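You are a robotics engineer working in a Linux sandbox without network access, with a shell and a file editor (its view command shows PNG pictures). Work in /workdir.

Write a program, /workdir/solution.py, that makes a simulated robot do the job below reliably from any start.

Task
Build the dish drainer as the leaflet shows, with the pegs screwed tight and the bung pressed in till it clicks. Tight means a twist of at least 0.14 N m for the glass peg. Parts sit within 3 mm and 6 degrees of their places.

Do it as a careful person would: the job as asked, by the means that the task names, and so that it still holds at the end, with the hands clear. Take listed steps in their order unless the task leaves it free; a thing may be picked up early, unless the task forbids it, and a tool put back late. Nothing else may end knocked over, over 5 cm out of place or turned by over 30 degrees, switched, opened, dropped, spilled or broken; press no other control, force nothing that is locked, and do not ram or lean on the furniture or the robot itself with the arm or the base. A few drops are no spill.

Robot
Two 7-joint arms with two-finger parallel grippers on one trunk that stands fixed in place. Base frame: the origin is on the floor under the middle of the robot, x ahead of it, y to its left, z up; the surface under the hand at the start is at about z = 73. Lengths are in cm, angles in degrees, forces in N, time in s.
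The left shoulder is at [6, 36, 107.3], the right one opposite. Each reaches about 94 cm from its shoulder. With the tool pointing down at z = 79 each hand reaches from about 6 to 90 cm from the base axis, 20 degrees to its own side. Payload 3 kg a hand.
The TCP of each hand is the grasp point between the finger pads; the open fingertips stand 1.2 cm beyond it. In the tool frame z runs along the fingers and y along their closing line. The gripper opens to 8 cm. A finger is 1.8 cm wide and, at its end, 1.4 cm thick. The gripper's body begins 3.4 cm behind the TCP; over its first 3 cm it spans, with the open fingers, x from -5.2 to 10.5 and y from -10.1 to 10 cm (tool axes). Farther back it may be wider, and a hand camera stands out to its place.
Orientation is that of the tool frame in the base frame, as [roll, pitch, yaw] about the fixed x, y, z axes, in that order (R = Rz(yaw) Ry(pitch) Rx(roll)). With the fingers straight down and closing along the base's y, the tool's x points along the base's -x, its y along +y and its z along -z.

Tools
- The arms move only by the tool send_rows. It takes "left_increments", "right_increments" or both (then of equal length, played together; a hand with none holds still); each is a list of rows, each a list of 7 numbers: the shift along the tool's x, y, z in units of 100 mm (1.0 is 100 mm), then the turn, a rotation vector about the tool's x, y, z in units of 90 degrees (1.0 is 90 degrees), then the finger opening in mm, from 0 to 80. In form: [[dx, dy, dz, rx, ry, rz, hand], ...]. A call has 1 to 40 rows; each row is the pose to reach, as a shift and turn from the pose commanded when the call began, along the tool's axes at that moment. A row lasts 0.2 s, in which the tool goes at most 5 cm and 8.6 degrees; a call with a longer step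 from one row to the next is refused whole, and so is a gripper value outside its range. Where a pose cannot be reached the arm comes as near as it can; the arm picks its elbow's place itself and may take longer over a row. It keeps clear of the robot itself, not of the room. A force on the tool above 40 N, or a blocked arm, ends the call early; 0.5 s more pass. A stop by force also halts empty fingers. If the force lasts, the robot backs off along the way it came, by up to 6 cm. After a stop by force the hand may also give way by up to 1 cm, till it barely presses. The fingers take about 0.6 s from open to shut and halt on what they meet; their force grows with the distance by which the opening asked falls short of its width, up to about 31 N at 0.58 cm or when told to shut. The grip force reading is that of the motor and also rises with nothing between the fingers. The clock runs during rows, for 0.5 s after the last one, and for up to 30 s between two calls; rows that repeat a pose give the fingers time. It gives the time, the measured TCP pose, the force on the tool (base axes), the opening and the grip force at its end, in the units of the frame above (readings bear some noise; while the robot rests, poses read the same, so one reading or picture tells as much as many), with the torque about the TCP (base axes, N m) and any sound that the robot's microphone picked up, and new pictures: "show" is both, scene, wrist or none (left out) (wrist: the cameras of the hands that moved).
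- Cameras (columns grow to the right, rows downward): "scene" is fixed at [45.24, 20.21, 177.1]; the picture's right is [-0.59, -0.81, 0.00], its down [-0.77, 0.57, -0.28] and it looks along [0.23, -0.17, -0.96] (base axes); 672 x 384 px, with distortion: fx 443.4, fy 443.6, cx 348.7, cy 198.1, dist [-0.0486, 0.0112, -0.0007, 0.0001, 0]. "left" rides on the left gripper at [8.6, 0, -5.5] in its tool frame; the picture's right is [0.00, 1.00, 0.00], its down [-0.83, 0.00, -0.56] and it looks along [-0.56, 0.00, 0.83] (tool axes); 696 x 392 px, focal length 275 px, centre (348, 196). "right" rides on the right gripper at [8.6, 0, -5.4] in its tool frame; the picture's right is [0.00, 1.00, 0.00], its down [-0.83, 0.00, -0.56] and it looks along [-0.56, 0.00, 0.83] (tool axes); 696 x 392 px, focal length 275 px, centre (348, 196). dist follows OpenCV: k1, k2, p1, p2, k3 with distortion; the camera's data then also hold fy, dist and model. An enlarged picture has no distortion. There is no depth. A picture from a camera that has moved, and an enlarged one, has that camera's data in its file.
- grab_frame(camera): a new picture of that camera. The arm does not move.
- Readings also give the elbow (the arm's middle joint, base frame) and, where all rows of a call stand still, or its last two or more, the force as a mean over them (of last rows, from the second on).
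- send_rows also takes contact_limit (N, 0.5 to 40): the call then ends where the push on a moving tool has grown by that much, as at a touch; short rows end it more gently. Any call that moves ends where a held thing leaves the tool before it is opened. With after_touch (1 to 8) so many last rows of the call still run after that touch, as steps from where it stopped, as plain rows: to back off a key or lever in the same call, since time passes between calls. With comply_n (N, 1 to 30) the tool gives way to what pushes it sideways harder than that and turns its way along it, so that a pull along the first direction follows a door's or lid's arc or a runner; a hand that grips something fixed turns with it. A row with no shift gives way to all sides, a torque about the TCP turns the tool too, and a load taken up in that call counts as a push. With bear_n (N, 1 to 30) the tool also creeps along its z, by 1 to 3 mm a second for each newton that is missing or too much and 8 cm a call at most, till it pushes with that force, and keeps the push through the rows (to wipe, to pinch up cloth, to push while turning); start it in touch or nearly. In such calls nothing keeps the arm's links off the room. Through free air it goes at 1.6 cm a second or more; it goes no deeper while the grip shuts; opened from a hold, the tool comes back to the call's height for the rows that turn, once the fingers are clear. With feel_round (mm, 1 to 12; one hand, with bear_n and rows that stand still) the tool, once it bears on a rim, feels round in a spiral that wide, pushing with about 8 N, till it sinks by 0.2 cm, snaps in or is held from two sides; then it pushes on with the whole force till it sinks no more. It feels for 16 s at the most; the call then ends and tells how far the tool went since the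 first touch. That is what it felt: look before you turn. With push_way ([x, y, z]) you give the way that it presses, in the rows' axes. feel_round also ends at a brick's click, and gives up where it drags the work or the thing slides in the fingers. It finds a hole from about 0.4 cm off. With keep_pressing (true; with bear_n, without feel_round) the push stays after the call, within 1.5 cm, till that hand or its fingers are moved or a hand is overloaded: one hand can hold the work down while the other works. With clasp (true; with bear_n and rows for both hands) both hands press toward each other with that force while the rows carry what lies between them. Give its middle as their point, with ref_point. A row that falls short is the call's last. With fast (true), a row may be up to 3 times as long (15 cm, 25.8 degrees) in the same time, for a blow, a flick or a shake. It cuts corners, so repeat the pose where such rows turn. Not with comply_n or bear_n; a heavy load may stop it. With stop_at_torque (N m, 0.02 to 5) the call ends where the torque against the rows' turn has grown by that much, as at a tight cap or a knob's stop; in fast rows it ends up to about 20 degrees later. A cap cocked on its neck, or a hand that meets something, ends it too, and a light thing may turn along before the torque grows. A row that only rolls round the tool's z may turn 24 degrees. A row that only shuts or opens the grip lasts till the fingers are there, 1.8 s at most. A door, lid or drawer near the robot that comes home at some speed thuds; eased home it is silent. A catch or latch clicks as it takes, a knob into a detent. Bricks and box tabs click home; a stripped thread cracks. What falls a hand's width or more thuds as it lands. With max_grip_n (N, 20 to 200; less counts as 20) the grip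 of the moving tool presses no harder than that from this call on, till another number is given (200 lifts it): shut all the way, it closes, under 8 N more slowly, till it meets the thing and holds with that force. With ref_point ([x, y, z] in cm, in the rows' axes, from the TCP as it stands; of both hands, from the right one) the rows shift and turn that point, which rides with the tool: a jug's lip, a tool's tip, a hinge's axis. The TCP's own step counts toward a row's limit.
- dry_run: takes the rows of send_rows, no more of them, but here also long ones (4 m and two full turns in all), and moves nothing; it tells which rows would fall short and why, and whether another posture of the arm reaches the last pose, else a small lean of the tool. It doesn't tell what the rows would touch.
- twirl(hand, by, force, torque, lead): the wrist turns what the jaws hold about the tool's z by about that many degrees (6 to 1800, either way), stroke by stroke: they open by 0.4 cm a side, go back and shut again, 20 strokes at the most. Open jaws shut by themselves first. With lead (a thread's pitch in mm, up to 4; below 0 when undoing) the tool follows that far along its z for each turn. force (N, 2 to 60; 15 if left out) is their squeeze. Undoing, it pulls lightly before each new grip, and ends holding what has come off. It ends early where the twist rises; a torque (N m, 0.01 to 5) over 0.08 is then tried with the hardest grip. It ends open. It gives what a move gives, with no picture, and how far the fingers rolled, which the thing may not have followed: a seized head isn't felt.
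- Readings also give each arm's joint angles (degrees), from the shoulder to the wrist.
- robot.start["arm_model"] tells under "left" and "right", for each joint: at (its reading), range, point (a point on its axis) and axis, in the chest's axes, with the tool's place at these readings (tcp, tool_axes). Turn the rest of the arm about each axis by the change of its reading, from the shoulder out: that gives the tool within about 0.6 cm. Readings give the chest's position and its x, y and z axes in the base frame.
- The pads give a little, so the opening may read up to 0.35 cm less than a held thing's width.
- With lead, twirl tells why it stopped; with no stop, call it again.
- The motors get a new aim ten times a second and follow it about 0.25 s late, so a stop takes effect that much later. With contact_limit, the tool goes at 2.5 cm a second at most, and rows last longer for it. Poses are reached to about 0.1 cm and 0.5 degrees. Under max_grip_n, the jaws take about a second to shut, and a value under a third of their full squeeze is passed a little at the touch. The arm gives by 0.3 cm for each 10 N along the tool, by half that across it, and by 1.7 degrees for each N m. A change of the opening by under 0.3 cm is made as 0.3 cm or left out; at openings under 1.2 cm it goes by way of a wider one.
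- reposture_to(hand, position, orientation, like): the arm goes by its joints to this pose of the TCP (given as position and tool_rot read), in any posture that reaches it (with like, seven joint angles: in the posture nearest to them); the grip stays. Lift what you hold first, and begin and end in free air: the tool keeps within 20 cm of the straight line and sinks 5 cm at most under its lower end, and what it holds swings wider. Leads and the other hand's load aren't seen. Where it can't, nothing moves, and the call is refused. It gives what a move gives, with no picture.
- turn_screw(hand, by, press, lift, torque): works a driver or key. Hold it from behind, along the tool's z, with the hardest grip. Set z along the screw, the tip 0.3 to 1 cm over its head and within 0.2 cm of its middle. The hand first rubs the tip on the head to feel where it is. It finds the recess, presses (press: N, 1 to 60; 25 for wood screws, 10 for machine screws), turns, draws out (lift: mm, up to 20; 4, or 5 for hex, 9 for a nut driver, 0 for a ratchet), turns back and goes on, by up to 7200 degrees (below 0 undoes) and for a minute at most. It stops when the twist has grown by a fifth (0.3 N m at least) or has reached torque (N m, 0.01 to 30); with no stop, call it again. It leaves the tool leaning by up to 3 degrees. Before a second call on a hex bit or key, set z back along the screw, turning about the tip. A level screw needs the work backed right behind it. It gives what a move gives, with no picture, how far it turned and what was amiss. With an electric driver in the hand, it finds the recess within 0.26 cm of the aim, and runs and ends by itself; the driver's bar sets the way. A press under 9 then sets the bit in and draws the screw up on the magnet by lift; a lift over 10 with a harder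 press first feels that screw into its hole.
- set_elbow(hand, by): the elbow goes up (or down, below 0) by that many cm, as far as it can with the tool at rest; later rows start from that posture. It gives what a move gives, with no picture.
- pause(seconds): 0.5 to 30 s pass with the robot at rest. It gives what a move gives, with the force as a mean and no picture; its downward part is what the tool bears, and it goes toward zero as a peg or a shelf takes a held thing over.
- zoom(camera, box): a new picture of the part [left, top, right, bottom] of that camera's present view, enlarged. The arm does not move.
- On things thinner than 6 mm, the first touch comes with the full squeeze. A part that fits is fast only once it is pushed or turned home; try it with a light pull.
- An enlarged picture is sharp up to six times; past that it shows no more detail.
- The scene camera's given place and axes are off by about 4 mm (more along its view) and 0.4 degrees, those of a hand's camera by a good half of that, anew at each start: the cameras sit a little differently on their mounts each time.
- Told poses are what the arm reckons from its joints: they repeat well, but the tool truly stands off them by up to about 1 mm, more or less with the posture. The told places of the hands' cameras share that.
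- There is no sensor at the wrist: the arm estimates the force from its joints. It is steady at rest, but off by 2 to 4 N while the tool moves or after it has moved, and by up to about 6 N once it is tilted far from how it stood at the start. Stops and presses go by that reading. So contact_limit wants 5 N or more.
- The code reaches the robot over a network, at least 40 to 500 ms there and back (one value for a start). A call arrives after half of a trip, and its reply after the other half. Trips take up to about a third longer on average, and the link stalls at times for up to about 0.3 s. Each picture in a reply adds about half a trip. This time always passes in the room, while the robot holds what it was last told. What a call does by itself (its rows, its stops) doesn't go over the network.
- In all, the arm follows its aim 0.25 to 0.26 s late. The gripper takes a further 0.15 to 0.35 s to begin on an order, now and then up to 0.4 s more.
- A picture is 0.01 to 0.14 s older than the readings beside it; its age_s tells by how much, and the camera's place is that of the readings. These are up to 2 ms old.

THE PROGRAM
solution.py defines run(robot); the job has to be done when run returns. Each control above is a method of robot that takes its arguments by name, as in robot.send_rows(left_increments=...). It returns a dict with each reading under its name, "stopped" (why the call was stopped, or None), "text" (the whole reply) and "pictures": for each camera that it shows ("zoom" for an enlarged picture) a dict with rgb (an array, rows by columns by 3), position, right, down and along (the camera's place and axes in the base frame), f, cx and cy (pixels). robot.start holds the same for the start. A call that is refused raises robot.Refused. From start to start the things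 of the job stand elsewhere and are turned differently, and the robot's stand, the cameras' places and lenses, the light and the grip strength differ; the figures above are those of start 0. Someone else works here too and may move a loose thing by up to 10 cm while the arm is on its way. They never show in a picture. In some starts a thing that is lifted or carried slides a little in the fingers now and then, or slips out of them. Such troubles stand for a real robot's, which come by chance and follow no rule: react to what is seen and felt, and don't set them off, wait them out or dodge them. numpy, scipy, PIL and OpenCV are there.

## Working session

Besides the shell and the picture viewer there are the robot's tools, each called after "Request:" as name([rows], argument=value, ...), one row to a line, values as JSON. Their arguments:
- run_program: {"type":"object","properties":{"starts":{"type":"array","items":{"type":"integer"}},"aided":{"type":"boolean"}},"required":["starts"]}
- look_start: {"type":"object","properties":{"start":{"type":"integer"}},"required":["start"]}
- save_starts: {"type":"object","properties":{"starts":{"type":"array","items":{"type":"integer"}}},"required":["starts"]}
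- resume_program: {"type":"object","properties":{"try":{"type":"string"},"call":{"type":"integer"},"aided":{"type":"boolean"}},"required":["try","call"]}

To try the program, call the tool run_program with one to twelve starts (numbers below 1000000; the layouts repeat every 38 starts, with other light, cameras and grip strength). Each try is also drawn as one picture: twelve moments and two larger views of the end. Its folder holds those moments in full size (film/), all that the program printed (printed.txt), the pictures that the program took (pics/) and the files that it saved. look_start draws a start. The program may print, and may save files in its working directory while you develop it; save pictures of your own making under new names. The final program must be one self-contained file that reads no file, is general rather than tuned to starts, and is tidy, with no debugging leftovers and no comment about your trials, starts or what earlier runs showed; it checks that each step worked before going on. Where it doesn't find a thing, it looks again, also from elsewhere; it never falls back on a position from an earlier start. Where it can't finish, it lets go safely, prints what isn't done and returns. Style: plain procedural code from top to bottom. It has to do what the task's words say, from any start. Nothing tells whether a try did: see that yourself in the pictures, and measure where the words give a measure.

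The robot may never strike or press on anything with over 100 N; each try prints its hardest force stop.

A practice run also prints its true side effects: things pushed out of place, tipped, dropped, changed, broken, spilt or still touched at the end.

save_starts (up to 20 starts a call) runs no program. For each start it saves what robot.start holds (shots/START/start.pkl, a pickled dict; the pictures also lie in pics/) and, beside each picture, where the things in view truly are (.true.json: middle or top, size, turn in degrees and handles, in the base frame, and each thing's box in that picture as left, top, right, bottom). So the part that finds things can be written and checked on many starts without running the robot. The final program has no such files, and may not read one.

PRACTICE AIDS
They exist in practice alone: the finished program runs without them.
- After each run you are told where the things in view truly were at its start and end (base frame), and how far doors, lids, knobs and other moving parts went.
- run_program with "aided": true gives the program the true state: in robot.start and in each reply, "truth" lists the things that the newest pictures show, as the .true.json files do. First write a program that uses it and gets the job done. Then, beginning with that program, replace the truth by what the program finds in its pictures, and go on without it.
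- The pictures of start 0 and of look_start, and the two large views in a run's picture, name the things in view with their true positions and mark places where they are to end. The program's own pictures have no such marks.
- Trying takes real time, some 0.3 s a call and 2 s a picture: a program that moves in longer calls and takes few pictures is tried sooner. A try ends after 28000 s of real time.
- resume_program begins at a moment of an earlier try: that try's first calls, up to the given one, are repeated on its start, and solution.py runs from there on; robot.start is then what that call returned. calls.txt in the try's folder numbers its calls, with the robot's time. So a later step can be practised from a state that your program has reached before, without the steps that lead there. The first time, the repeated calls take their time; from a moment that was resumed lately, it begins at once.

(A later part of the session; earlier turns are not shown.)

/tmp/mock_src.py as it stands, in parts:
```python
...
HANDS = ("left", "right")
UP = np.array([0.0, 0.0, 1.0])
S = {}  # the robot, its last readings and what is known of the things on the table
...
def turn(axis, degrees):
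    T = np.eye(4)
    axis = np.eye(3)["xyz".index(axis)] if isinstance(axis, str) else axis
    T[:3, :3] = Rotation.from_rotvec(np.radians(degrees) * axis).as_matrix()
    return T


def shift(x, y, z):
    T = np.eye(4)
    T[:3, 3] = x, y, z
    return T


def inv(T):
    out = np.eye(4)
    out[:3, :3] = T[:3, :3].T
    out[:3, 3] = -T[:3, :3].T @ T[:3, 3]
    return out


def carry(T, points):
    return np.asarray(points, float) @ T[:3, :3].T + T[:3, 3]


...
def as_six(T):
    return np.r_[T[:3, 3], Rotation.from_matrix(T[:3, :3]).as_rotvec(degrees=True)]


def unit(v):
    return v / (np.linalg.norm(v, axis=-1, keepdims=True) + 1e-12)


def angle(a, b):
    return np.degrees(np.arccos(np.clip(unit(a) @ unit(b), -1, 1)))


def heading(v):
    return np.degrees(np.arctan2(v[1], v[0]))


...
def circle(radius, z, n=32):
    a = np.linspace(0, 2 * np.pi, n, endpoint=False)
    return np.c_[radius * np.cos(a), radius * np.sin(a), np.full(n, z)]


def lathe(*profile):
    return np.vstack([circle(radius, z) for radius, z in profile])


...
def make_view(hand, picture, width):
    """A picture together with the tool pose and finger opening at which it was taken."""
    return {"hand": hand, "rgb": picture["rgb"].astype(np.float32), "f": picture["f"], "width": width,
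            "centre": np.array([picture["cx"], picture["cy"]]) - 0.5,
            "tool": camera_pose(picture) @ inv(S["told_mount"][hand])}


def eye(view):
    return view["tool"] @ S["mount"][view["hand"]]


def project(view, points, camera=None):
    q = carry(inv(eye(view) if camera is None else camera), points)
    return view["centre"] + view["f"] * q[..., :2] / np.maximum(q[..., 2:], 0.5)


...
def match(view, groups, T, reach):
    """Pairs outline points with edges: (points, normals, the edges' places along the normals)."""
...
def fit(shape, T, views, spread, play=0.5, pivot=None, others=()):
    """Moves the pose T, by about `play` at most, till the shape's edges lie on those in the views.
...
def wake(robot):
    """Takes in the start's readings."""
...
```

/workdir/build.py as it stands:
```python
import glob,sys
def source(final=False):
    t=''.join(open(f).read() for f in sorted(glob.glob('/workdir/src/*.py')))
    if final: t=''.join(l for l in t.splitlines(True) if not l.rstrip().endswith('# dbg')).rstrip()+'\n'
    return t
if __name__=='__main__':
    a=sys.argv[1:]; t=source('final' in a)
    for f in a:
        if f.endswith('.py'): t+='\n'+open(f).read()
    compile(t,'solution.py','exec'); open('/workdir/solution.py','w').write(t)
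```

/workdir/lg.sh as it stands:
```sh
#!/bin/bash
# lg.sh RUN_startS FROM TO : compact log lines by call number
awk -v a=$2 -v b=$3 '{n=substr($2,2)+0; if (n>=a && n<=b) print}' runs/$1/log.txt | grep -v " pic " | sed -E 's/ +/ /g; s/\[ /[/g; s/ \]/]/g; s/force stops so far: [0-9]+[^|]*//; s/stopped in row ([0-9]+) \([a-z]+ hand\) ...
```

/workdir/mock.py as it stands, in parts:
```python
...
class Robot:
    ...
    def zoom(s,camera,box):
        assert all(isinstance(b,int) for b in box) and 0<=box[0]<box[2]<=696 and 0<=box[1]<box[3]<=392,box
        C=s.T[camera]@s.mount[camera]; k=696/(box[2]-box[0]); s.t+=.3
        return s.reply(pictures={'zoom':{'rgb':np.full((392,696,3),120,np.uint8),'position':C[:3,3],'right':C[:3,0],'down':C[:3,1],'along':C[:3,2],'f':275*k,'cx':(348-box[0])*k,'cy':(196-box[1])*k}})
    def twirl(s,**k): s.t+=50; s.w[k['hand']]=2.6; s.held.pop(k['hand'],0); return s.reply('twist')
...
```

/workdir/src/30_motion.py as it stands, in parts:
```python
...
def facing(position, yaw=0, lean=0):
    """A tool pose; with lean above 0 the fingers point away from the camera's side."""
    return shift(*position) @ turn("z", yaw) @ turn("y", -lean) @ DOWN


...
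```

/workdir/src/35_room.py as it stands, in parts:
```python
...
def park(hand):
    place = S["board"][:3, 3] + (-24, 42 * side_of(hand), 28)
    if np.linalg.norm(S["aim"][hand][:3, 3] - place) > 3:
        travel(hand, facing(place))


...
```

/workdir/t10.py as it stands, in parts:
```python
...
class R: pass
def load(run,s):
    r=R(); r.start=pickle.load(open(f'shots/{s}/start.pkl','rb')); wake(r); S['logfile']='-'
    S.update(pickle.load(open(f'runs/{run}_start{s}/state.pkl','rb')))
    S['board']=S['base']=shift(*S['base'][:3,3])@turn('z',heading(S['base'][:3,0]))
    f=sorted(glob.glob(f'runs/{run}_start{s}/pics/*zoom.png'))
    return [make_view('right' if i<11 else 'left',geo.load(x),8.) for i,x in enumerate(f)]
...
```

```bash
cd /workdir && grep -E "#34[2-4] |#3(59|6[0-8]) " runs/010_start7/log.txt | grep -v " pic " | sed -E 's/ +/ /g; s/ q \[[^]]*\]//; s/force stops so far: [0-9]+[^|]*//' | cut -c1-520; grep -E "#4(0[7-9]|16) " runs/010_start7/log.txt | sed -E 's/ +/ /g; s/ q \[[^]]*\]//; s/force stops so far: [0-9]+[^|]*//' | cut -c1-420
```

```text
575.5 #342 r 3 [61.11 -3.23 85.56] tilt1 e [0.06 0.02 0.11] [-0.1 -0.4 0. ] F [-2.7 -0.2 6.9] T [-0.13 -0.11 -0.01] w 1.74 {'bear_n': 6, 'push_way': [-0.030171991160788742, 0.003976682989054669, 0.9995368111989663]} hardest press of base, trunk or arm so far: 151 N | stops so far: 7, the hardest at 40 N
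575.5 #342 insert pressed short -0.34
636.5 #343 r 0 [61.04 -3.18 85.43] tilt1 e [0. 0. 0.] [0. 0. 0.] F [ 1.7 -0.9 1.1] T [0.05 0.04 0.01] w 2.88 twirl hardest press of base, trunk or arm so far: 151 N | stops so far: 7, the hardest at 40 N | fingers rolled: 1030.0 | strokes: 7
689.8 #344 r 0 [60.94 -3.3 85.28] tilt1 e [0. 0. 0.] [0. 0. 0.] F [-1.7 0.5 0.4] T [-0.06 -0.11 0.05] w 2.84 twirl hardest press of base, trunk or arm so far: 151 N | stops so far: 7, the hardest at 40 N | fingers rolled: 425.0 | strokes: 6 | stopped: the twist at the wrist rose to the torque asked for
710.1 #359 r 3 [61.38 17.64 85.43] tilt4 e [0.01 0.01 0. ] [ 0.1 -0.1 -0.1] F [-1.5 -0.7 6. ] T [-0.22 0.12 -0.01] w 1.76 {'bear_n': 6, 'push_way': [-0.06279051952931339, 0.0017418843590505592, 0.9980252083470235]} hardest press of base, trunk or arm so far: 151 N | stops so far: 7, the hardest at 40 N
710.1 #359 insert pressed short -0.30
711.7 #360 r 1 [61.37 17.63 85.43] tilt4 e [-0.01 -0.01 0. ] [0. 0. 0.] F [-0.1 0.8 0.9] T [-0.15 0.05 -0.01] w 2.97 hardest press of base, trunk or arm so far: 151 N | stops so far: 7, the hardest at 40 N
713.7 #361 r 7 [61.37 17.57 85.09] tilt3 e [-0.01 -0.07 -0.34] [0. 0. 0.3] F [ 0.9 -0.3 0.7] T [0.02 0.1 0.04] w 2.97 hardest press of base, trunk or arm so far: 151 N | stops so far: 7, the hardest at 40 N
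714.4 #362 r 1 [61.32 17.61 85.05] tilt4 e [-0.06 -0.03 -0.38] [-0.3 0.2 0.3] F [-1.4 -0.9 1.1] T [ 0.12 -0.13 -0.07] w 2.97 hardest press of base, trunk or arm so far: 151 N | stops so far: 7, the hardest at 40 N
715.6 #363 r 1 [61.34 17.61 85.15] tilt4 e [-0.04 -0.03 -0.28] [-0.3 0.2 0.2] F [-1.1 0.1 1.1] T [ 0.04 -0.14 -0.1 ] w 1.75 hardest press of base, trunk or arm so far: 151 N | stops so far: 7, the hardest at 40 N
716.5 #364 r 13 [61.34 17.61 85.15] tilt4 e [-0.04 -0.03 -0.28] [ 6.3 6.4 142.8] F [-1.1 1.2 0.8] T [-0.05 -0.18 -0.05] w 1.75 {'stop_at_torque': 0.1} hardest press of base, trunk or arm so far: 151 N | stops so far: 7, the hardest at 40 N | stopped in row 2 (right hand): the torque grew by the amount asked; the commanded pose is now the measured one
721.1 #365 r 14 [61.34 17.69 85.15] tilt4 e [0. 0.08 0. ] [ 0.5 0.4 -0. ] F [-0.1 -1.5 0.5] T [0.34 0.17 0. ] w 1.75 {'stop_at_torque': 0.2} hardest press of base, trunk or arm so far: 151 N | stops so far: 7, the hardest at 40 N
724.8 #366 r 14 [61.36 17.69 85.14] tilt3 e [ 0.02 0.08 -0.01] [ 0.7 0.3 -0.2] F [-1. 2.4 0.1] T [ 0.48 -0.12 0. ] w 1.76 {'stop_at_torque': 0.2} hardest press of base, trunk or arm so far: 151 N | stops so far: 7, the hardest at 40 N
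728.2 #367 r 14 [61.35 17.69 85.13] tilt3 e [ 0.01 0.08 -0.02] [ 0.9 0. -0. ] F [-1.8 -0.5 0.6] T [ 0.35 -0.33 0. ] w 1.76 {'stop_at_torque': 0.2} hardest press of base, trunk or arm so far: 151 N | stops so far: 7, the hardest at 40 N
729.2 #368 r 1 [61.32 17.62 85.16] tilt4 e [-0.02 0.01 0.01] [-0. 0.2 -0. ] F [-0.8 -0.1 -0.1] T [ 0.04 -0.15 -0.07] w 3.16 hardest press of base, trunk or arm so far: 151 N | stops so far: 7, the hardest at 40 N
789.1 #407 r 10 [60.3 -8.28 77.62] tilt15 e [-0.05 0.08 1.32] [-0. 0.2 -0.1] F [-0.4 -0.1 1.1] T [ 0.05 -0.03 0.04] w 2.25 {'contact_limit': 7} hardest press of base, trunk or arm so far: 151 N | stops so far: 7, the hardest at 40 N | stopped in row 5 (right hand): the force on the tool changed by as much as was asked; the commanded pose now lies on the row's line, as far along as the tool got
789.1 #407 insert bung short 0.97 of 0.77
806.3 #408 r 3 [60.12 -8.68 77.24] tilt15 e [-0.18 -0.4 -0.38] [-0.1 0.1 -1.2] F [-1. -1.1 1.1] T [ 0.18 -0.11 -0.03] w 2.25 {'bear_n': 28, 'push_way': [0.2554457579357905, 0.005062252294103703, 0.9668101356286664], 'feel_round': 3} the right tool went since the first touch: [-0.18, -0.41, -0.36] | hardest press of base, trunk or arm so far: 151 N | stops so far: 7, the hardest at 40 N
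806.3 #408 insert bung short 0.59 of 0.77
823.5 #409 r 3 [60.16 -8.71 77.09] tilt15 e [ 0.04 -0.03 -0.15] [ 0.3 -0.2 1.5] F [1.3 4.6 5.8] T [ 0.04 -0.08 0.04] w 2.27 {'bear_n': 28, 'push_way': [0.2554457579357905, 0.0033748434297034696, 0.9668174983855198], 'feel_round': 3} the right tool went since the first touch: [0.07, -0.03, -0.14] | hardest press of base, trunk or arm so far: 151 N | stops so far: 7, the hardest at 40 N
823.5 #409 insert bung short 0.44 of 0.77
862.4 #416 r 3 [60.13 -7.95 77.1 ] tilt14 e [-0.17 0.27 -0.07] [-0.5 0.5 0.8] F [-5.2 -6. 9.8] T [-0.06 0.11 0.07] w 2.28 {'bear_n': 28, 'push_way': [0.2419218955996677, 0.005080433328562367, 0.9702824257022578], 'feel_round': 3} the right tool went since the first touch: [-0.13, 0.28, -0.08] | hardest press of base, trunk or arm so far: 151 N | stops so far: 7, the hardest at 40 N
862.4 #416 insert bung short 0.50 of 0.77
```

```bash
cd /workdir && sed -i 's/s\/ q \\\[/s\/hardest press of base[^|]*\/\/; s\/(force )?stops so far[^|]*\/\/; s\/ q \\[/' lg.sh; ./lg.sh 010_start7 189 194 200; grep -n -m3 -B3 "hardest press" runs/010_start7/log.txt | sed -E 's/ +/ /g' | cut -c1-420; ./lg.sh 010_start7 304 308 200;  ./lg.sh 010_start7 347 358 200
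```

```text
379.3 #189 r 7 [73.23 -29.96 88.63] tilt0 e [-0.02 -0.06 -0.67] [-0.1 -0.2 -0.1] F [-0.1 0.7 -1.4] w 3.18 {'fast': True} 
379.3 #190 take peg right q0.88 [-0.01 -0.14 0.21 -0.84 -0.22 5.34] [73.39 -29.94 74.02]
380.4 #191 r 2 [73.21 -29.99 83.81] tilt1 e [-0.02 -0.03 -0.71] [-0.1 -0.1 -0.2] F [0.2 1.3 1.1] w 3.18 
382.2 #192 r 6 [73.29 -29.96 80.82] tilt1 e [0.02 -0.01 -0.7] [0 0 -0.3] F [-1. 0.9 1.4] w 3.18 {'contact_limit': 8} 
383.0 #193 r 1 [73.29 -29.97 80.84] tilt1 e [0.02 -0.02 -0.68] [-0.1 -0.2 -0.3] F [-0.9 0.9 1.4] w 3.18 
384.3 #194 r 4 [73.17 -29.93 88.83] tilt1 e [-0.06 0.03 -0.69] [-0.1 -0.2 -0.3] F [-1.6 1.2 -0.6] w 3.18 
446-528.3 #306 r 7 [45.37 11.4 79.76] tilt0 e [ 0.05 -0. -0.74] [-0.2 -0.1 -0.2] F [-0.3 0. 1.2] T [-0.06 0.02 0.02] w 3.23 q [-34. 110. 37. 39. -32.] {'contact_limit': 8} 
447-529.1 #307 r 1 [45.36 11.4 79.79] tilt0 e [ 0.04 -0. -0.71] [-0.2 -0.1 -0.1] F [-0.2 0.1 1.1] T [-0.06 0.03 0.02] w 3.23 q [-34. 110. 37. 39. -32.] 
448-530.5 #308 r 4 [45.3 11.39 87.81] tilt0 e [-0.02 -0.01 -0.69] [-0.1 -0.2 -0.1] F [-1.5 0.1 0.2] T [ 0.06 -0.1 -0.02] w 3.23 q [-41. 111. 30. 46. -29.] 
449:533.3 #309 r 9 [ 42.61 -23.62 96.57] tilt1 e [ 0.11 14.84 -5.43] [-1.2 -0.2 18.6] F [-0.5 1.7 -0.7] T [-0.21 -0.03 -0.06] w 3.23 q [-53. 154. -32. 49. 25.] {'fast': True} the right forearm leant on something, up to 168 N | hardest press of base, trunk or arm so far: 151 N | stops so far: 1 | stopped in row 8 (right hand): the arm was blocked; the commanded pose is now the measured one
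450:535.2 #310 l 7 [42.98 23.93 99.35] tilt0 e [-0.04 -0.02 -0.53] [ 0.2 0.1 -0.1] F [ 1. -0.4 0. ] T [0.05 0.2 0.05] w 7.99 q [ 25. 153. 13. 49. -72.] {'fast': True} hardest press of base, trunk or arm so far: 151 N | stops so far: 1
451-535.2 #311 pic left d0311 f275 w 7.99
452:537.0 #312 r 4 [ 42.56 -24.47 96.91] tilt1 e [ 0.06 13.99 -5.09] [-1.3 -0. 17.8] F [-0.7 1. 0.1] T [-0.1 -0.18 0.02] w 3.23 q [-50. 155. -31. 49. 23.] {'fast': True} the right forearm leant on something, up to 53 N | hardest press of base, trunk or arm so far: 151 N | stops so far: 2 | stopped in row 2 (right hand): the arm was blocked (forearm on something outside); the commanded pose is now the measured one
525.0 #304 take peg right q0.80 [-0.22 0.03 0 0 0 14.74] [45.32 11.4 73.]
526.4 #305 r 3 [45.33 11.39 82.79] tilt0 e [0.01 -0.01 -0.71] [-0.2 -0.1 -0] F [-1.3 1.7 1.1] w 3.23 
528.3 #306 r 7 [45.37 11.4 79.76] tilt0 e [0.05 0 -0.74] [-0.2 -0.1 -0.2] F [-0.3 0 1.2] w 3.23 {'contact_limit': 8} 
529.1 #307 r 1 [45.36 11.4 79.79] tilt0 e [0.04 0 -0.71] [-0.2 -0.1 -0.1] F [-0.2 0.1 1.1] w 3.23 
530.5 #308 r 4 [45.3 11.39 87.81] tilt0 e [-0.02 -0.01 -0.69] [-0.1 -0.2 -0.1] F [-1.5 0.1 0.2] w 3.23 
692.4 #347 in place peg q0.78 [-5.82 -6.96 3.23 -1.65 2.48 29.33] apart 0.84
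692.4 #347 leg peg right 4.1 True [73.29 -29.99 81.5 0 0 0 -1.23] [61.21 17.4 85.53 0 0 0 44.64]
695.3 #348 r 6 [73.35 -30.04 89.43] tilt0 e [0.06 -0.05 -0.07] [0.3 0 0] F [-1.3 -0.3 -0.4] w 3.23 {'fast': True} | 
695.3 #349 take peg right q0.76 [0.06 -0.05 0 0 0 -0.67] [73.32 -29.91 74.]
696.5 #350 r 2 [73.42 -29.9 84.51] tilt0 e [0.1 0.01 0.01] [0.2 0 -0] F [-1. 0.4 0.6] w 3.23 | 
698.4 #351 r 7 [73.4 -29.92 81.42] tilt0 e [0.08 -0.01 -0.08] [0.2 0 -0] F [0.2 0.2 0] w 3.23 {'contact_limit': 8} | 
699.6 #352 r 1 [73.4 -29.92 81.43] tilt0 e [0.08 -0.01 -0.07] [0.2 0 -0] F [0.2 0.1 0] w 1.76 | 
701.0 #353 r 4 [73.39 -29.93 84.42] tilt0 e [0.07 -0.02 -0.08] [0.2 0 -0] F [-1.3 0.1 0.1] w 1.76 | 
704.5 #354 r 14 [61.14 17.41 87.54] tilt0 e [-0.07 0.01 0.01] [0.4 0 -0] F [-1.1 -0.2 -0.8] w 1.76 | 
704.5 #355 in hand peg q0.85 [0.25 -0.01 0.22 0.03 -3.54 -0]
704.5 #355 sight q1.00 [-0.09 -0.02 0 0 0 -0.13] at target [-0.06 -0.01 -0]
705.6 #356 r 2 [61.26 17.57 86.57] tilt3 e [-0.07 -0.02 0.04] [0.4 0 0.1] F [-0.2 -0.3 0.4] w 1.76 | 
705.6 #356 miss 0.075
706.4 #357 r 1 [61.34 17.62 86.54] tilt4 e [-0.04 0.02 0.04] [-0.1 0.2 0.1] F [-0.2 -0.4 0.3] w 1.76 | 
706.4 #357 miss 0.041
709.0 #358 r 8 [61.37 17.63 85.43] tilt4 e [-0.01 0.03 0.03] [0.1 0 0.2] F [-0.6 0.3 1.] w 1.76 {'contact_limit': 7} | | TOUCH 8
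709.0 #358 insert peg short -0.30 of 0.5
```

```bash
cd /workdir
head -c 600 runs/010_start7/calls.txt; cat > t16.py <<'E'
from t10 import *
import re
from scipy.optimize import least_squares
def fk(M,q):
    T=np.eye(4); out=[]
    for k in range(7):
        p=np.array(M['point'][k]); out.append(carry(T,p)); T=T@shift(*p)@turn(unit(np.array(M['axis'][k],float)),q[k]-M['at'][k])@shift(*-p)
    A=shift(*M['tcp']); A[:3,:3]=np.array(M['tool_axes']).T
    return shift(0,0,107.3)@T@A,np.array(out)+(0,0,107.3)
def swivel(P):
    u=unit(P[5]-P[1]); e=P[3]-P[1]; e=e-u*(e@u); left=unit(np.cross(UP,u)); return np.degrees(np.arctan2(e@left,e@np.cross(u,left)))
if __name__=='__main__':
  d=pickle.load(open('shots/7/start.pkl','rb')); q12={h:np.array(d['arm_model'][h]['at'][:2]) for h in HANDS}; rows=[]
  for l in open('runs/010_start7/log.txt'):
    m=re.match(r'\S+ #(\d+) +([lr]) (\d+) \[([^]]*)\].* q \[([^]]*)\]',l)
    if not m: continue
    h=HANDS[m[2]=='r']; M=d['arm_model'][h]; p=np.array(m[4].split(),float); q=np.array(m[5].split(),float)
    r=least_squares(lambda x:fk(M,np.r_[x,q])[0][:3,3]-p,q12[h]); q12[h]=r.x; T,P=fk(M,np.r_[r.x,q])
    n=int(m[1])
    if h=='right' and int(m[3])>3 and (n<40 or 134<n<152 or 296<n<335): print(n,m[3],p.round(0),'yaw%.0f tilt%.0f'%(heading(-T[:3,0]),angle(-UP,T[:3,2])),np.r_[r.x,q].round(0),'elbow',P[3].round(0),'sw %.0f'%swivel(P),'fast' if 'fast' in l else '')
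E
python3 t16.py | sed -E 's/\.( |\])/\1/g; s/ +/ /g'
```

```text
1 2.0 s send_rows
2 3.6 s send_rows
3 3.6 s zoom
4 4.8 s send_rows
5 6.4 s send_rows
6 6.5 s zoom
7 7.7 s send_rows
8 7.7 s zoom
9 7.8 s zoom
10 8.1 s zoom
11 9.5 s send_rows
12 9.6 s zoom
13 10.8 s send_rows
14 10.9 s zoom
15 14.0 s send_rows
16 14.0 s zoom
17 16.0 s send_rows
18 16.1 s zoom
19 18.2 s send_rows
20 18.3 s zoom
21 42.1 s send_rows
22 44.5 s send_rows
23 44.5 s zoom
24 45.7 s send_rows
25 45.8 s zoom
26 45.9 s zoom
27 46.0 s zoom
28 47.4 s send_rows
29 47.5 s zoom
30 48.9 s send_rows
31 48.9 s zoom
32 52.1 s send_rows
33 52.2 s zoom
34 55.0 s send_rows
35 55.0 s zoom
36 57.0 s s2 5 [ 54 -5 110] yaw0 tilt0 [ 20 3 13 110 -1 67 33] elbow [ 15 -31 138] sw -1 
5 5 [60 -1 90] yaw-24 tilt9 [ 27 26 7 110 -16 40 70] elbow [ 25 -25 132] sw -3 fast
11 4 [62 -5 93] yaw35 tilt5 [ 11 29 20 100 -12 58 1] elbow [ 27 -29 131] sw -10 fast
15 9 [ 65 -12 100] yaw-79 tilt0 [ 20 19 2 103 -1 58 102] elbow [ 23 -29 134] sw -1 fast
17 7 [ 55 -24 100] yaw0 tilt0 [ 10 -3 3 133 0 50 13] elbow [ 13 -34 139] sw 0 fast
19 7 [ 65 -37 100] yaw80 tilt0 [ 0 11 -1 115 0 54 -81] elbow [ 20 -36 137] sw 0 fast
21 7 [ 42 -38 102] yaw-1 tilt1 [ -5 -29 1 156 1 53 -4] elbow [ -2 -35 139] sw 1 fast
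138 6 [ 68 -30 89] yaw12 tilt0 [ 1 25 5 112 -3 43 -4] elbow [ 27 -35 132] sw -2 fast
141 6 [ 68 -30 82] yaw25 tilt0 [ -0 33 6 112 -6 35 -15] elbow [ 30 -35 129] sw -3 
143 4 [ 68 -30 84] yaw25 tilt0 [ -1 30 7 112 -6 38 -15] elbow [ 29 -35 130] sw -4 
144 16 [46 12 83] yaw45 tilt0 [ 33 33 17 112 -15 37 15] elbow [ 25 -21 129] sw -9 
147 6 [46 12 81] yaw45 tilt2 [ 35 37 16 109 -15 39 15] elbow [ 25 -20 128] sw -10 
149 5 [46 12 89] yaw45 tilt3 [ 32 28 19 110 -12 47 13] elbow [ 23 -22 132] sw -9 
150 7 [ 67 -23 84] yaw-0 tilt0 [ 9 32 3 110 -2 38 13] elbow [ 29 -32 130] sw -2 fast
299 7 [ 70 -30 91] yaw-0 tilt1 [ 53 42 -55 105 42 56 -20] elbow [ 26 -20 128] sw 33 fast
301 7 [ 73 -34 91] yaw81 tilt1 [ 38 40 -42 98 31 54 -97] elbow [ 29 -25 128] sw 25 fast
303 9 [46 12 88] yaw45 tilt0 [ 90 35 -43 111 33 47 -16] elbow [ 12 -13 130] sw 23 fast
306 7 [45 11 80] yaw59 tilt0 [ 83 42 -34 110 37 39 -32] elbow [ 14 -10 126] sw 22 
308 4 [45 11 88] yaw60 tilt1 [ 89 34 -41 111 30 46 -29] elbow [ 12 -13 130] sw 22 
309 9 [ 43 -24 97] yaw18 tilt1 [ 70 -29 -53 154 -32 49 25] elbow [ 8 -48 137] sw -24 fast
312 4 [ 43 -24 97] yaw18 tilt1 [ 65 -29 -50 155 -31 49 23] elbow [ 7 -49 137] sw -23 fast
315 4 [ 42 -26 97] yaw15 tilt2 [ 60 -29 -46 155 -29 50 22] elbow [ 6 -48 138] sw -22 fast
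328 8 [46 11 88] yaw49 tilt0 [ 71 28 -22 112 15 43 -9] elbow [ 16 -17 132] sw 10 fast
331 7 [45 12 81] yaw44 tilt1 [ 69 37 -19 111 19 35 -6] elbow [ 17 -13 128] sw 11 
333 4 [45 11 84] yaw44 tilt0 [ 71 33 -21 112 19 38 -6] elbow [ 17 -15 130] sw 11 
334 8 [61 -3 88] yaw30 tilt1 [ 57 34 -28 106 21 45 -12] elbow [ 22 -18 130] sw 15 
```

```bash
cd /workdir && sed -i 's/(n<40 or 134<n<152 or 296<n<335)/(186<n<262)/' t16.py && python3 t16.py | sed -E 's/\.( |\])/\1/g; s/ +/ /g'
```

```text
187 4 [61 7 84] yaw89 tilt1 [ 33 43 6 90 -6 48 -48] elbow [ 29 -20 125] sw -4 
189 7 [ 73 -30 89] yaw7 tilt1 [ 17 35 -14 98 10 48 -8] elbow [ 30 -31 129] sw 8 fast
192 6 [ 73 -30 81] yaw12 tilt1 [ 15 42 -11 98 11 40 -13] elbow [ 33 -30 125] sw 7 
194 4 [ 73 -30 89] yaw12 tilt1 [ 16 34 -12 99 9 47 -12] elbow [ 30 -31 129] sw 7 
195 7 [ 71 -17 99] yaw-80 tilt0 [ 39 29 -28 93 15 61 87] elbow [ 25 -25 131] sw 14 fast
197 7 [ 61 -30 99] yaw0 tilt0 [ 29 6 -23 124 3 50 4] elbow [ 17 -34 138] sw 2 fast
199 7 [ 71 -42 99] yaw80 tilt0 [ 11 23 -19 100 9 58 -91] elbow [ 26 -35 133] sw 8 fast
201 10 [ 73 -28 91] yaw-66 tilt0 [ 39 38 -37 97 27 54 57] elbow [ 28 -25 128] sw 22 fast
204 7 [ 69 -30 90] yaw-0 tilt0 [ 30 29 -27 107 18 48 -6] elbow [ 27 -28 131] sw 13 fast
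206 7 [ 72 -34 90] yaw81 tilt0 [ 14 32 -13 100 9 49 -84] elbow [ 29 -32 130] sw 7 fast
208 6 [ 73 -30 89] yaw7 tilt0 [ 27 37 -25 97 19 50 -13] elbow [ 30 -28 128] sw 15 fast
211 6 [ 73 -30 81] yaw3 tilt0 [ 25 45 -22 96 23 43 -11] elbow [ 33 -27 124] sw 15 
213 5 [ 73 -30 89] yaw3 tilt0 [ 26 37 -24 97 19 50 -9] elbow [ 30 -28 128] sw 14 
214 7 [ 71 -17 99] yaw-80 tilt0 [ 50 33 -42 93 24 63 82] elbow [ 25 -22 130] sw 22 fast
216 7 [ 61 -30 99] yaw-0 tilt1 [ 44 7 -38 124 5 50 3] elbow [ 17 -32 138] sw 5 fast
218 6 [ 71 -42 99] yaw80 tilt0 [ 20 25 -29 100 14 59 -94] elbow [ 26 -33 133] sw 12 fast
220 9 [ 73 -28 91] yaw-64 tilt0 [ 46 42 -47 97 35 57 51] elbow [ 28 -22 127] sw 29 fast
223 6 [ 69 -30 91] yaw0 tilt0 [ 40 33 -38 106 26 50 -11] elbow [ 27 -25 130] sw 20 fast
225 7 [ 73 -34 91] yaw80 tilt1 [ 22 34 -23 99 16 50 -88] elbow [ 29 -30 129] sw 13 fast
227 6 [ 73 -30 89] yaw9 tilt0 [ 34 39 -34 97 27 52 -20] elbow [ 30 -26 127] sw 21 fast
230 7 [ 73 -30 81] yaw9 tilt1 [ 31 47 -30 96 32 44 -23] elbow [ 32 -25 123] sw 22 
232 5 [ 73 -30 89] yaw9 tilt1 [ 34 39 -34 98 27 50 -20] elbow [ 29 -26 128] sw 21 
233 7 [ 71 -18 99] yaw-80 tilt0 [ 58 38 -53 92 33 66 77] elbow [ 24 -20 129] sw 31 fast
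235 6 [ 61 -30 99] yaw0 tilt0 [ 58 9 -53 124 9 51 -0] elbow [ 17 -31 138] sw 7 fast
237 7 [ 71 -42 99] yaw80 tilt0 [ 26 27 -37 99 19 60 -97] elbow [ 26 -31 132] sw 16 fast
239 10 [ 73 -28 91] yaw-66 tilt0 [ 52 47 -55 96 43 61 49] elbow [ 28 -20 125] sw 37 fast
242 7 [ 70 -30 90] yaw-1 tilt1 [ 46 37 -46 105 34 52 -15] elbow [ 27 -23 129] sw 26 fast
244 6 [ 73 -34 90] yaw81 tilt0 [ 29 35 -31 99 22 52 -92] elbow [ 29 -28 129] sw 17 fast
246 6 [ 73 -30 89] yaw9 tilt1 [ 40 43 -42 96 35 54 -24] elbow [ 29 -23 126] sw 27 fast
249 6 [ 73 -30 81] yaw9 tilt2 [ 37 50 -37 96 39 46 -26] elbow [ 32 -23 123] sw 28 
251 5 [ 73 -30 89] yaw9 tilt1 [ 41 42 -42 97 34 53 -24] elbow [ 29 -23 126] sw 27 
252 7 [ 71 -17 99] yaw-80 tilt2 [ 63 45 -62 91 40 69 74] elbow [ 24 -17 127] sw 39 fast
254 7 [ 61 -30 99] yaw0 tilt1 [ 70 12 -65 124 14 51 -4] elbow [ 17 -29 137] sw 12 fast
256 7 [ 71 -42 99] yaw80 tilt0 [ 30 29 -42 99 22 61 -99] elbow [ 27 -30 132] sw 19 fast
258 10 [ 73 -28 91] yaw-66 tilt1 [ 54 49 -59 96 48 63 46] elbow [ 27 -18 125] sw 41 fast
261 7 [ 69 -30 90] yaw0 tilt0 [ 50 40 -51 105 38 54 -18] elbow [ 26 -21 128] sw 30 fast
```

```bash
cd /workdir && cat > t17.py <<'E'
from t10 import *
def views(run,s,cp='ready'):
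    """tag -> view, for a run made with the dev build"""
    r=R(); r.start=pickle.load(open(f'shots/{s}/start.pkl','rb')); wake(r)
    S.update(pickle.load(open(f'runs/{run}_start{s}/cp_{cp}.pkl','rb'))); S['logfile']='-'; S.setdefault('board',S['base'])
    f=sorted(glob.glob(f'runs/{run}_start{s}/pics/*zoom.png')); L=[l.split() for l in open(f'runs/{run}_start{s}/log.txt') if ' pic ' in l]
    D={int(l[4][1:]):(l[3],x,float(l[-1])) for l,x in zip(L,f)}
    return lambda n: make_view(D[n][0],geo.load(D[n][1]),D[n][2])
if __name__=='__main__':
    ims=[]
    for run,s,n in (('009',0,87),('010',7,355)):
        v=views(run,s)(n); im=np.clip(v['rgb']*1.2,0,255).astype(np.uint8)[170:392,270:430,::-1]; k=4
        im=cv2.resize(im,None,fx=k,fy=k,interpolation=cv2.INTER_CUBIC)
        T=v['tool']@inv(facing((0,0,7.5)))
        for r,z in ((.9,0),(.9,7.22),(.93,8.28),(.79,8.6)):
            for p in project(v,carry(T,circle(r,z,40))): cv2.circle(im,tuple(np.round((p-(270,170)+.5)*k-.5).astype(int)),1,(255,0,255),-1)
        ims.append(im)
    cv2.imwrite('v/a.png',np.hstack(ims))
E
python3 t17.py; ./lg.sh 009_start0 81 85 120
```

```text
145.6 #81 take peg right q0.80 [-0.03 -0.02 0.23 0 0 -17.27] [78.37 -34.87 73.97]
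147.1 #82 r 3 [78.36 -34.83 84.28] tilt0 e [-0.01 0.04 -0.19] [0.3 0 -0.2] F [0.5 -0.3 -0.5] w 3.17 
149.0 #83 r 7 [78.36 -34.88 81.27] tilt0 e [-0.01 -0.01 -0.2] [0.3 0 -0.1] F [-0.2 -0.1 0.2] w 3.17 {'contact_limit': 8}
150.2 #84 r 1 [78.37 -34.88 81.29] tilt0 e [0 -0.01 -0.18] [0.3 -0.1 -0.1] F [-0.2 -0.2 0] w 1.75 
151.6 #85 r 4 [78.37 -34.83 84.25] tilt0 e [0 0.04 -0.22] [0.3 0 -0.1] F [0.4 0.1 -2.1] w 1.75 
```

View /workdir/v/a.png

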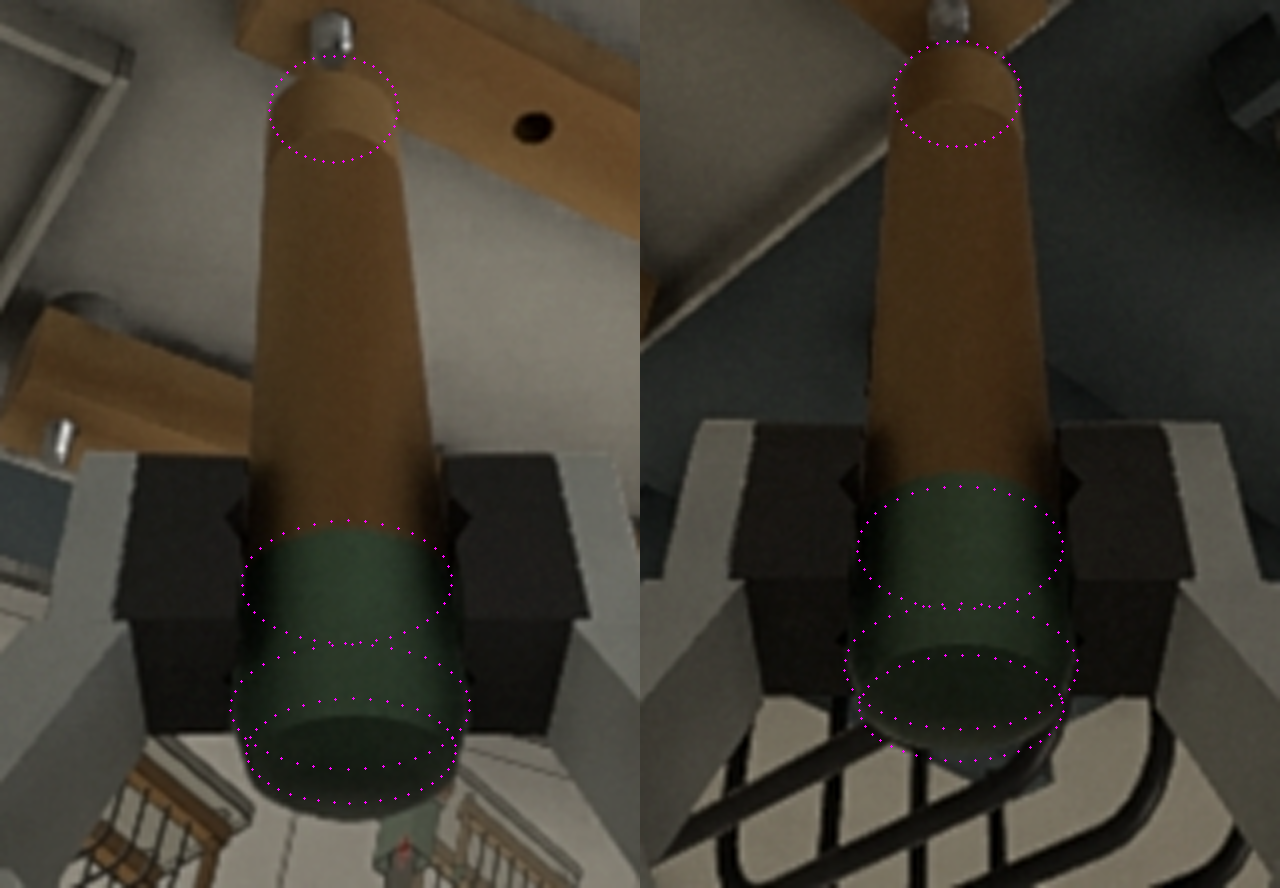

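```bash
cd /workdir && cat > t18.py <<'E'
from t17 import *
import t10
t10.draw=lambda *a:0
L=[('009',0,87,7.32),('010',7,355,7.43),('009',7,80,7.55),('010',7,145,7.5),('010',7,335,7.6)]
models={'old':((.9,.9),(.93,.93,8.28,.79))}
for r0 in (.78,.85):
  for rc in (.9,.93,.96):
    for rt,zc in ((.8,8.25),(.84,8.4)): models[(r0,rc,rt)]=((r0,.9),(rc,rc,zc,rt))
out={k:[] for k in models}
for run,s,n,h in L:
    try: v=views(run,s)(n)
    except KeyError: continue
    for k,((r0,r1),(a,b,zc,rt)) in models.items():
        sh={'pieces':[(lathe((r0,0),(r1,.9),(r1,7.22)),'wood'),(lathe((a,7.22),(b,zc),(rt,8.6)),'mint')]}
        T=v['tool']@inv(facing((0,0,h))); P,q=fit(sh,T,[v],(.5,.05,.5,1,5,.5),.4,v['tool'])
        x=as_six(inv(v['tool'])@P@inv(T)@v['tool']); out[k].append('%5.2f %5.2f %4.1f q%.2f'%(x[0],x[2],x[4],q))
for k in out: print(str(k).ljust(19),' | '.join(out[k]))
E
python3 t18.py
```

```text
old                 -0.07  0.29 -1.9 q0.89 |  0.18  0.14 -2.4 q0.88 | -0.09  0.27 -0.4 q0.89 | -0.08  0.35 -2.4 q0.91 |  0.03  0.28 -1.4 q0.74
(0.78, 0.9, 0.8)    -0.12  0.31 -0.5 q0.86 |  0.14  0.17 -1.1 q0.81 | -0.16  0.31  1.2 q0.91 | -0.14  0.39 -0.9 q0.85 | -0.03  0.32 -0.0 q0.69
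(0.78, 0.9, 0.84)   -0.12  0.32 -0.5 q0.86 |  0.11  0.19 -0.9 q0.76 | -0.15  0.32  1.0 q0.88 | -0.13  0.41 -1.0 q0.88 |  0.01  0.38 -0.6 q0.74
(0.78, 0.93, 0.8)   -0.14  0.31 -0.3 q0.83 |  0.14  0.17 -1.1 q0.81 | -0.17  0.30  1.3 q0.88 | -0.14  0.39 -0.9 q0.85 | -0.17  0.24  2.1 q0.77
(0.78, 0.93, 0.84)  -0.13  0.32 -0.5 q0.86 |  0.12  0.21 -1.0 q0.76 | -0.15  0.31  1.1 q0.88 | -0.13  0.41 -1.0 q0.88 |  0.01  0.39 -0.6 q0.74
(0.78, 0.96, 0.8)   -0.15  0.30 -0.1 q0.83 |  0.14  0.17 -1.1 q0.81 | -0.17  0.30  1.3 q0.85 | -0.15  0.38 -0.8 q0.85 | -0.02  0.31 -0.1 q0.68
(0.78, 0.96, 0.84)  -0.13  0.31 -0.4 q0.86 |  0.12  0.21 -1.0 q0.76 | -0.15  0.31  1.1 q0.85 | -0.13  0.41 -1.0 q0.88 |  0.00  0.39 -0.6 q0.74
(0.85, 0.9, 0.8)    -0.11  0.29 -1.1 q0.86 |  0.23  0.30 -3.0 q0.88 | -0.11  0.27  0.3 q0.88 | -0.09  0.36 -1.8 q0.88 |  0.03  0.29 -1.0 q0.76
(0.85, 0.9, 0.84)   -0.10  0.31 -1.2 q0.86 |  0.16  0.19 -2.0 q0.79 | -0.10  0.29  0.1 q0.88 | -0.08  0.38 -2.0 q0.88 |  0.05  0.36 -1.5 q0.74
(0.85, 0.93, 0.8)   -0.11  0.29 -1.0 q0.86 |  0.16  0.16 -1.8 q0.81 | -0.11  0.28  0.3 q0.88 | -0.10  0.36 -1.7 q0.91 |  0.03  0.29 -0.9 q0.76
(0.85, 0.93, 0.84)  -0.10  0.30 -1.2 q0.86 |  0.16  0.19 -2.0 q0.79 | -0.06  0.38 -0.6 q0.85 | -0.08  0.39 -2.0 q0.91 |  0.05  0.38 -1.5 q0.77
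(0.85, 0.96, 0.8)   -0.11  0.29 -1.1 q0.91 |  0.16  0.16 -1.8 q0.81 | -0.11  0.29  0.2 q0.88 | -0.10  0.36 -1.7 q0.91 | -0.06  0.19  0.7 q0.74
(0.85, 0.96, 0.84)  -0.09  0.31 -1.3 q0.86 |  0.16  0.19 -2.0 q0.76 | -0.06  0.39 -0.6 q0.88 | -0.08  0.37 -1.9 q0.91 |  0.06  0.38 -1.6 q0.74
```

```bash
cd /workdir && python3 - <<'E'
t=open('t18.py').read()
a=t.index("for r0 in"); b=t.index("out={k")
t=t[:a]+'''for r0 in (.78,.83):
  for r1 in (.86,.875,.89):
    for rc in (.89,.93): models[(r0,r1,rc)]=((r0,r1),(rc,rc,8.3,rc-.12))
'''+t[b:]
open('t18.py','w').write(t)
E
python3 t18.py
```

```text
old                 -0.07  0.29 -1.9 q0.89 |  0.18  0.14 -2.4 q0.88 | -0.09  0.27 -0.4 q0.89 | -0.08  0.35 -2.4 q0.91 |  0.03  0.28 -1.4 q0.74
(0.78, 0.86, 0.89)   0.36  0.07 -3.1 q0.86 |  0.57 -0.06 -3.4 q0.82 |  0.36  0.04 -1.6 q0.88 |  0.36  0.12 -3.5 q0.85 |  0.44  0.07 -2.2 q0.71
(0.78, 0.86, 0.93)   0.38  0.08 -3.3 q0.83 |  0.59 -0.04 -3.4 q0.79 |  0.38  0.11 -2.0 q0.88 |  0.37  0.16 -3.6 q0.85 |  0.45  0.13 -2.5 q0.71
(0.78, 0.875, 0.89)  0.19  0.16 -2.2 q0.81 |  0.40  0.03 -2.4 q0.82 |  0.20  0.22 -1.2 q0.79 |  0.17  0.22 -2.5 q0.88 |  0.27  0.14 -1.5 q0.71
(0.78, 0.875, 0.93)  0.18  0.16 -2.2 q0.83 |  0.42  0.04 -2.6 q0.82 |  0.17  0.16 -0.7 q0.88 |  0.17  0.21 -2.5 q0.84 |  0.27  0.19 -1.3 q0.74
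(0.78, 0.89, 0.89)  -0.03  0.24 -0.8 q0.83 |  0.25  0.10 -1.6 q0.79 |  0.01  0.32 -0.2 q0.82 | -0.02  0.31 -1.4 q0.85 |  0.12  0.30 -1.1 q0.69
(0.78, 0.89, 0.93)   0.01  0.26 -1.3 q0.83 |  0.24  0.13 -1.6 q0.79 | -0.02  0.25  0.4 q0.88 | -0.00  0.35 -1.7 q0.88 |  0.10  0.26 -0.7 q0.69
(0.83, 0.86, 0.89)   0.39  0.07 -3.8 q0.94 |  0.63 -0.08 -4.2 q0.81 |  0.39  0.02 -2.2 q0.88 |  0.39  0.11 -4.1 q0.88 |  0.49  0.05 -3.1 q0.74
(0.83, 0.86, 0.93)   0.42  0.07 -4.0 q0.86 |  0.60 -0.05 -4.1 q0.79 |  0.40  0.05 -2.5 q0.85 |  0.40  0.14 -4.4 q0.88 |  0.52  0.10 -3.8 q0.76
(0.83, 0.875, 0.89)  0.21  0.16 -2.8 q0.91 |  0.45  0.00 -3.2 q0.81 |  0.26  0.21 -2.1 q0.86 |  0.21  0.20 -3.2 q0.88 |  0.31  0.13 -2.2 q0.74
(0.83, 0.875, 0.93)  0.21  0.15 -2.8 q0.89 |  0.45  0.03 -3.3 q0.79 |  0.22  0.15 -1.5 q0.88 |  0.22  0.22 -3.3 q0.88 |  0.32  0.17 -2.3 q0.71
(0.83, 0.89, 0.89)  -0.01  0.23 -1.4 q0.89 |  0.32  0.23 -3.2 q0.85 |  0.05  0.30 -0.9 q0.82 |  0.01  0.29 -2.1 q0.88 |  0.07  0.10 -0.3 q0.71
(0.83, 0.89, 0.93)   0.02  0.25 -1.8 q0.86 |  0.29  0.10 -2.4 q0.81 |  0.01  0.23 -0.2 q0.91 |  0.03  0.31 -2.3 q0.88 |  0.13  0.24 -1.3 q0.69
```

```bash
cd /workdir && sed -i 's/(.5,.05,.5,1,5,.5)/(.01,.03,.5,.3,.05,.5)/' t18.py && python3 t18.py | sed -n '1p;4,7p;10,13p'; ./lg.sh 010_start7 142 142 100;  ./lg.sh 010_start7 332 332 100
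```

```text
old                 -0.00  0.24 -0.0 q0.73 | -0.00  0.23 -0.0 q0.66 | -0.00  0.21 -0.0 q0.77 | -0.00  0.18 -0.0 q0.68 | -0.00  0.14 -0.0 q0.71
(0.78, 0.875, 0.89)  0.00  0.23 -0.0 q0.77 |  0.00  0.21  0.0 q0.76 |  0.00  0.30  0.0 q0.83 | -0.00  0.29 -0.0 q0.76 |  0.00  0.15  0.0 q0.79
(0.78, 0.875, 0.93)  0.00  0.25 -0.0 q0.78 |  0.00  0.25  0.0 q0.76 |  0.00  0.24  0.0 q0.85 | -0.00  0.18 -0.0 q0.76 |  0.00  0.30  0.0 q0.69
(0.78, 0.89, 0.89)  -0.00  0.23 -0.0 q0.75 |  0.00  0.20  0.0 q0.74 | -0.00  0.31 -0.0 q0.82 | -0.00  0.29 -0.0 q0.76 | -0.00  0.35 -0.0 q0.74
(0.78, 0.89, 0.93)  -0.00  0.25 -0.0 q0.76 |  0.00  0.38 -0.0 q0.74 |  0.00  0.25  0.0 q0.82 | -0.00  0.18 -0.0 q0.76 |  0.00  0.30  0.0 q0.71
(0.83, 0.875, 0.89)  0.00  0.23 -0.0 q0.72 |  0.00  0.19 -0.0 q0.74 | -0.00  0.30 -0.0 q0.86 |  0.00  0.29 -0.0 q0.76 |  0.00  0.14  0.0 q0.74
(0.83, 0.875, 0.93)  0.00  0.25  0.0 q0.70 |  0.00  0.24 -0.0 q0.74 |  0.00  0.24 -0.0 q0.86 | -0.00  0.20 -0.0 q0.73 |  0.00  0.17  0.0 q0.71
(0.83, 0.89, 0.89)  -0.00  0.23 -0.0 q0.72 | -0.00  0.19 -0.0 q0.77 | -0.00  0.30 -0.0 q0.85 | -0.00  0.29 -0.0 q0.76 |  0.00  0.20 -0.0 q0.68
(0.83, 0.89, 0.93)  -0.00  0.25 -0.0 q0.73 |  0.00  0.24 -0.0 q0.77 | -0.00  0.24 -0.0 q0.86 | -0.00  0.34 -0.0 q0.76 |  0.00  0.29 -0.0 q0.71
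306.3 #142 r 1 [67.52 -30.07 81.51] tilt0 e [0.01 -0.12 0.01] [0 0.1 -0.2] F [-0.7 0.5 0.4] w 1.75 
564.6 #332 r 1 [45.43 11.49 80.56] tilt0 e [0.11 0.08 0.06] [-0.1 -0.1 -0.2] F [-1. 0.8 1.6] w 1.74 
```

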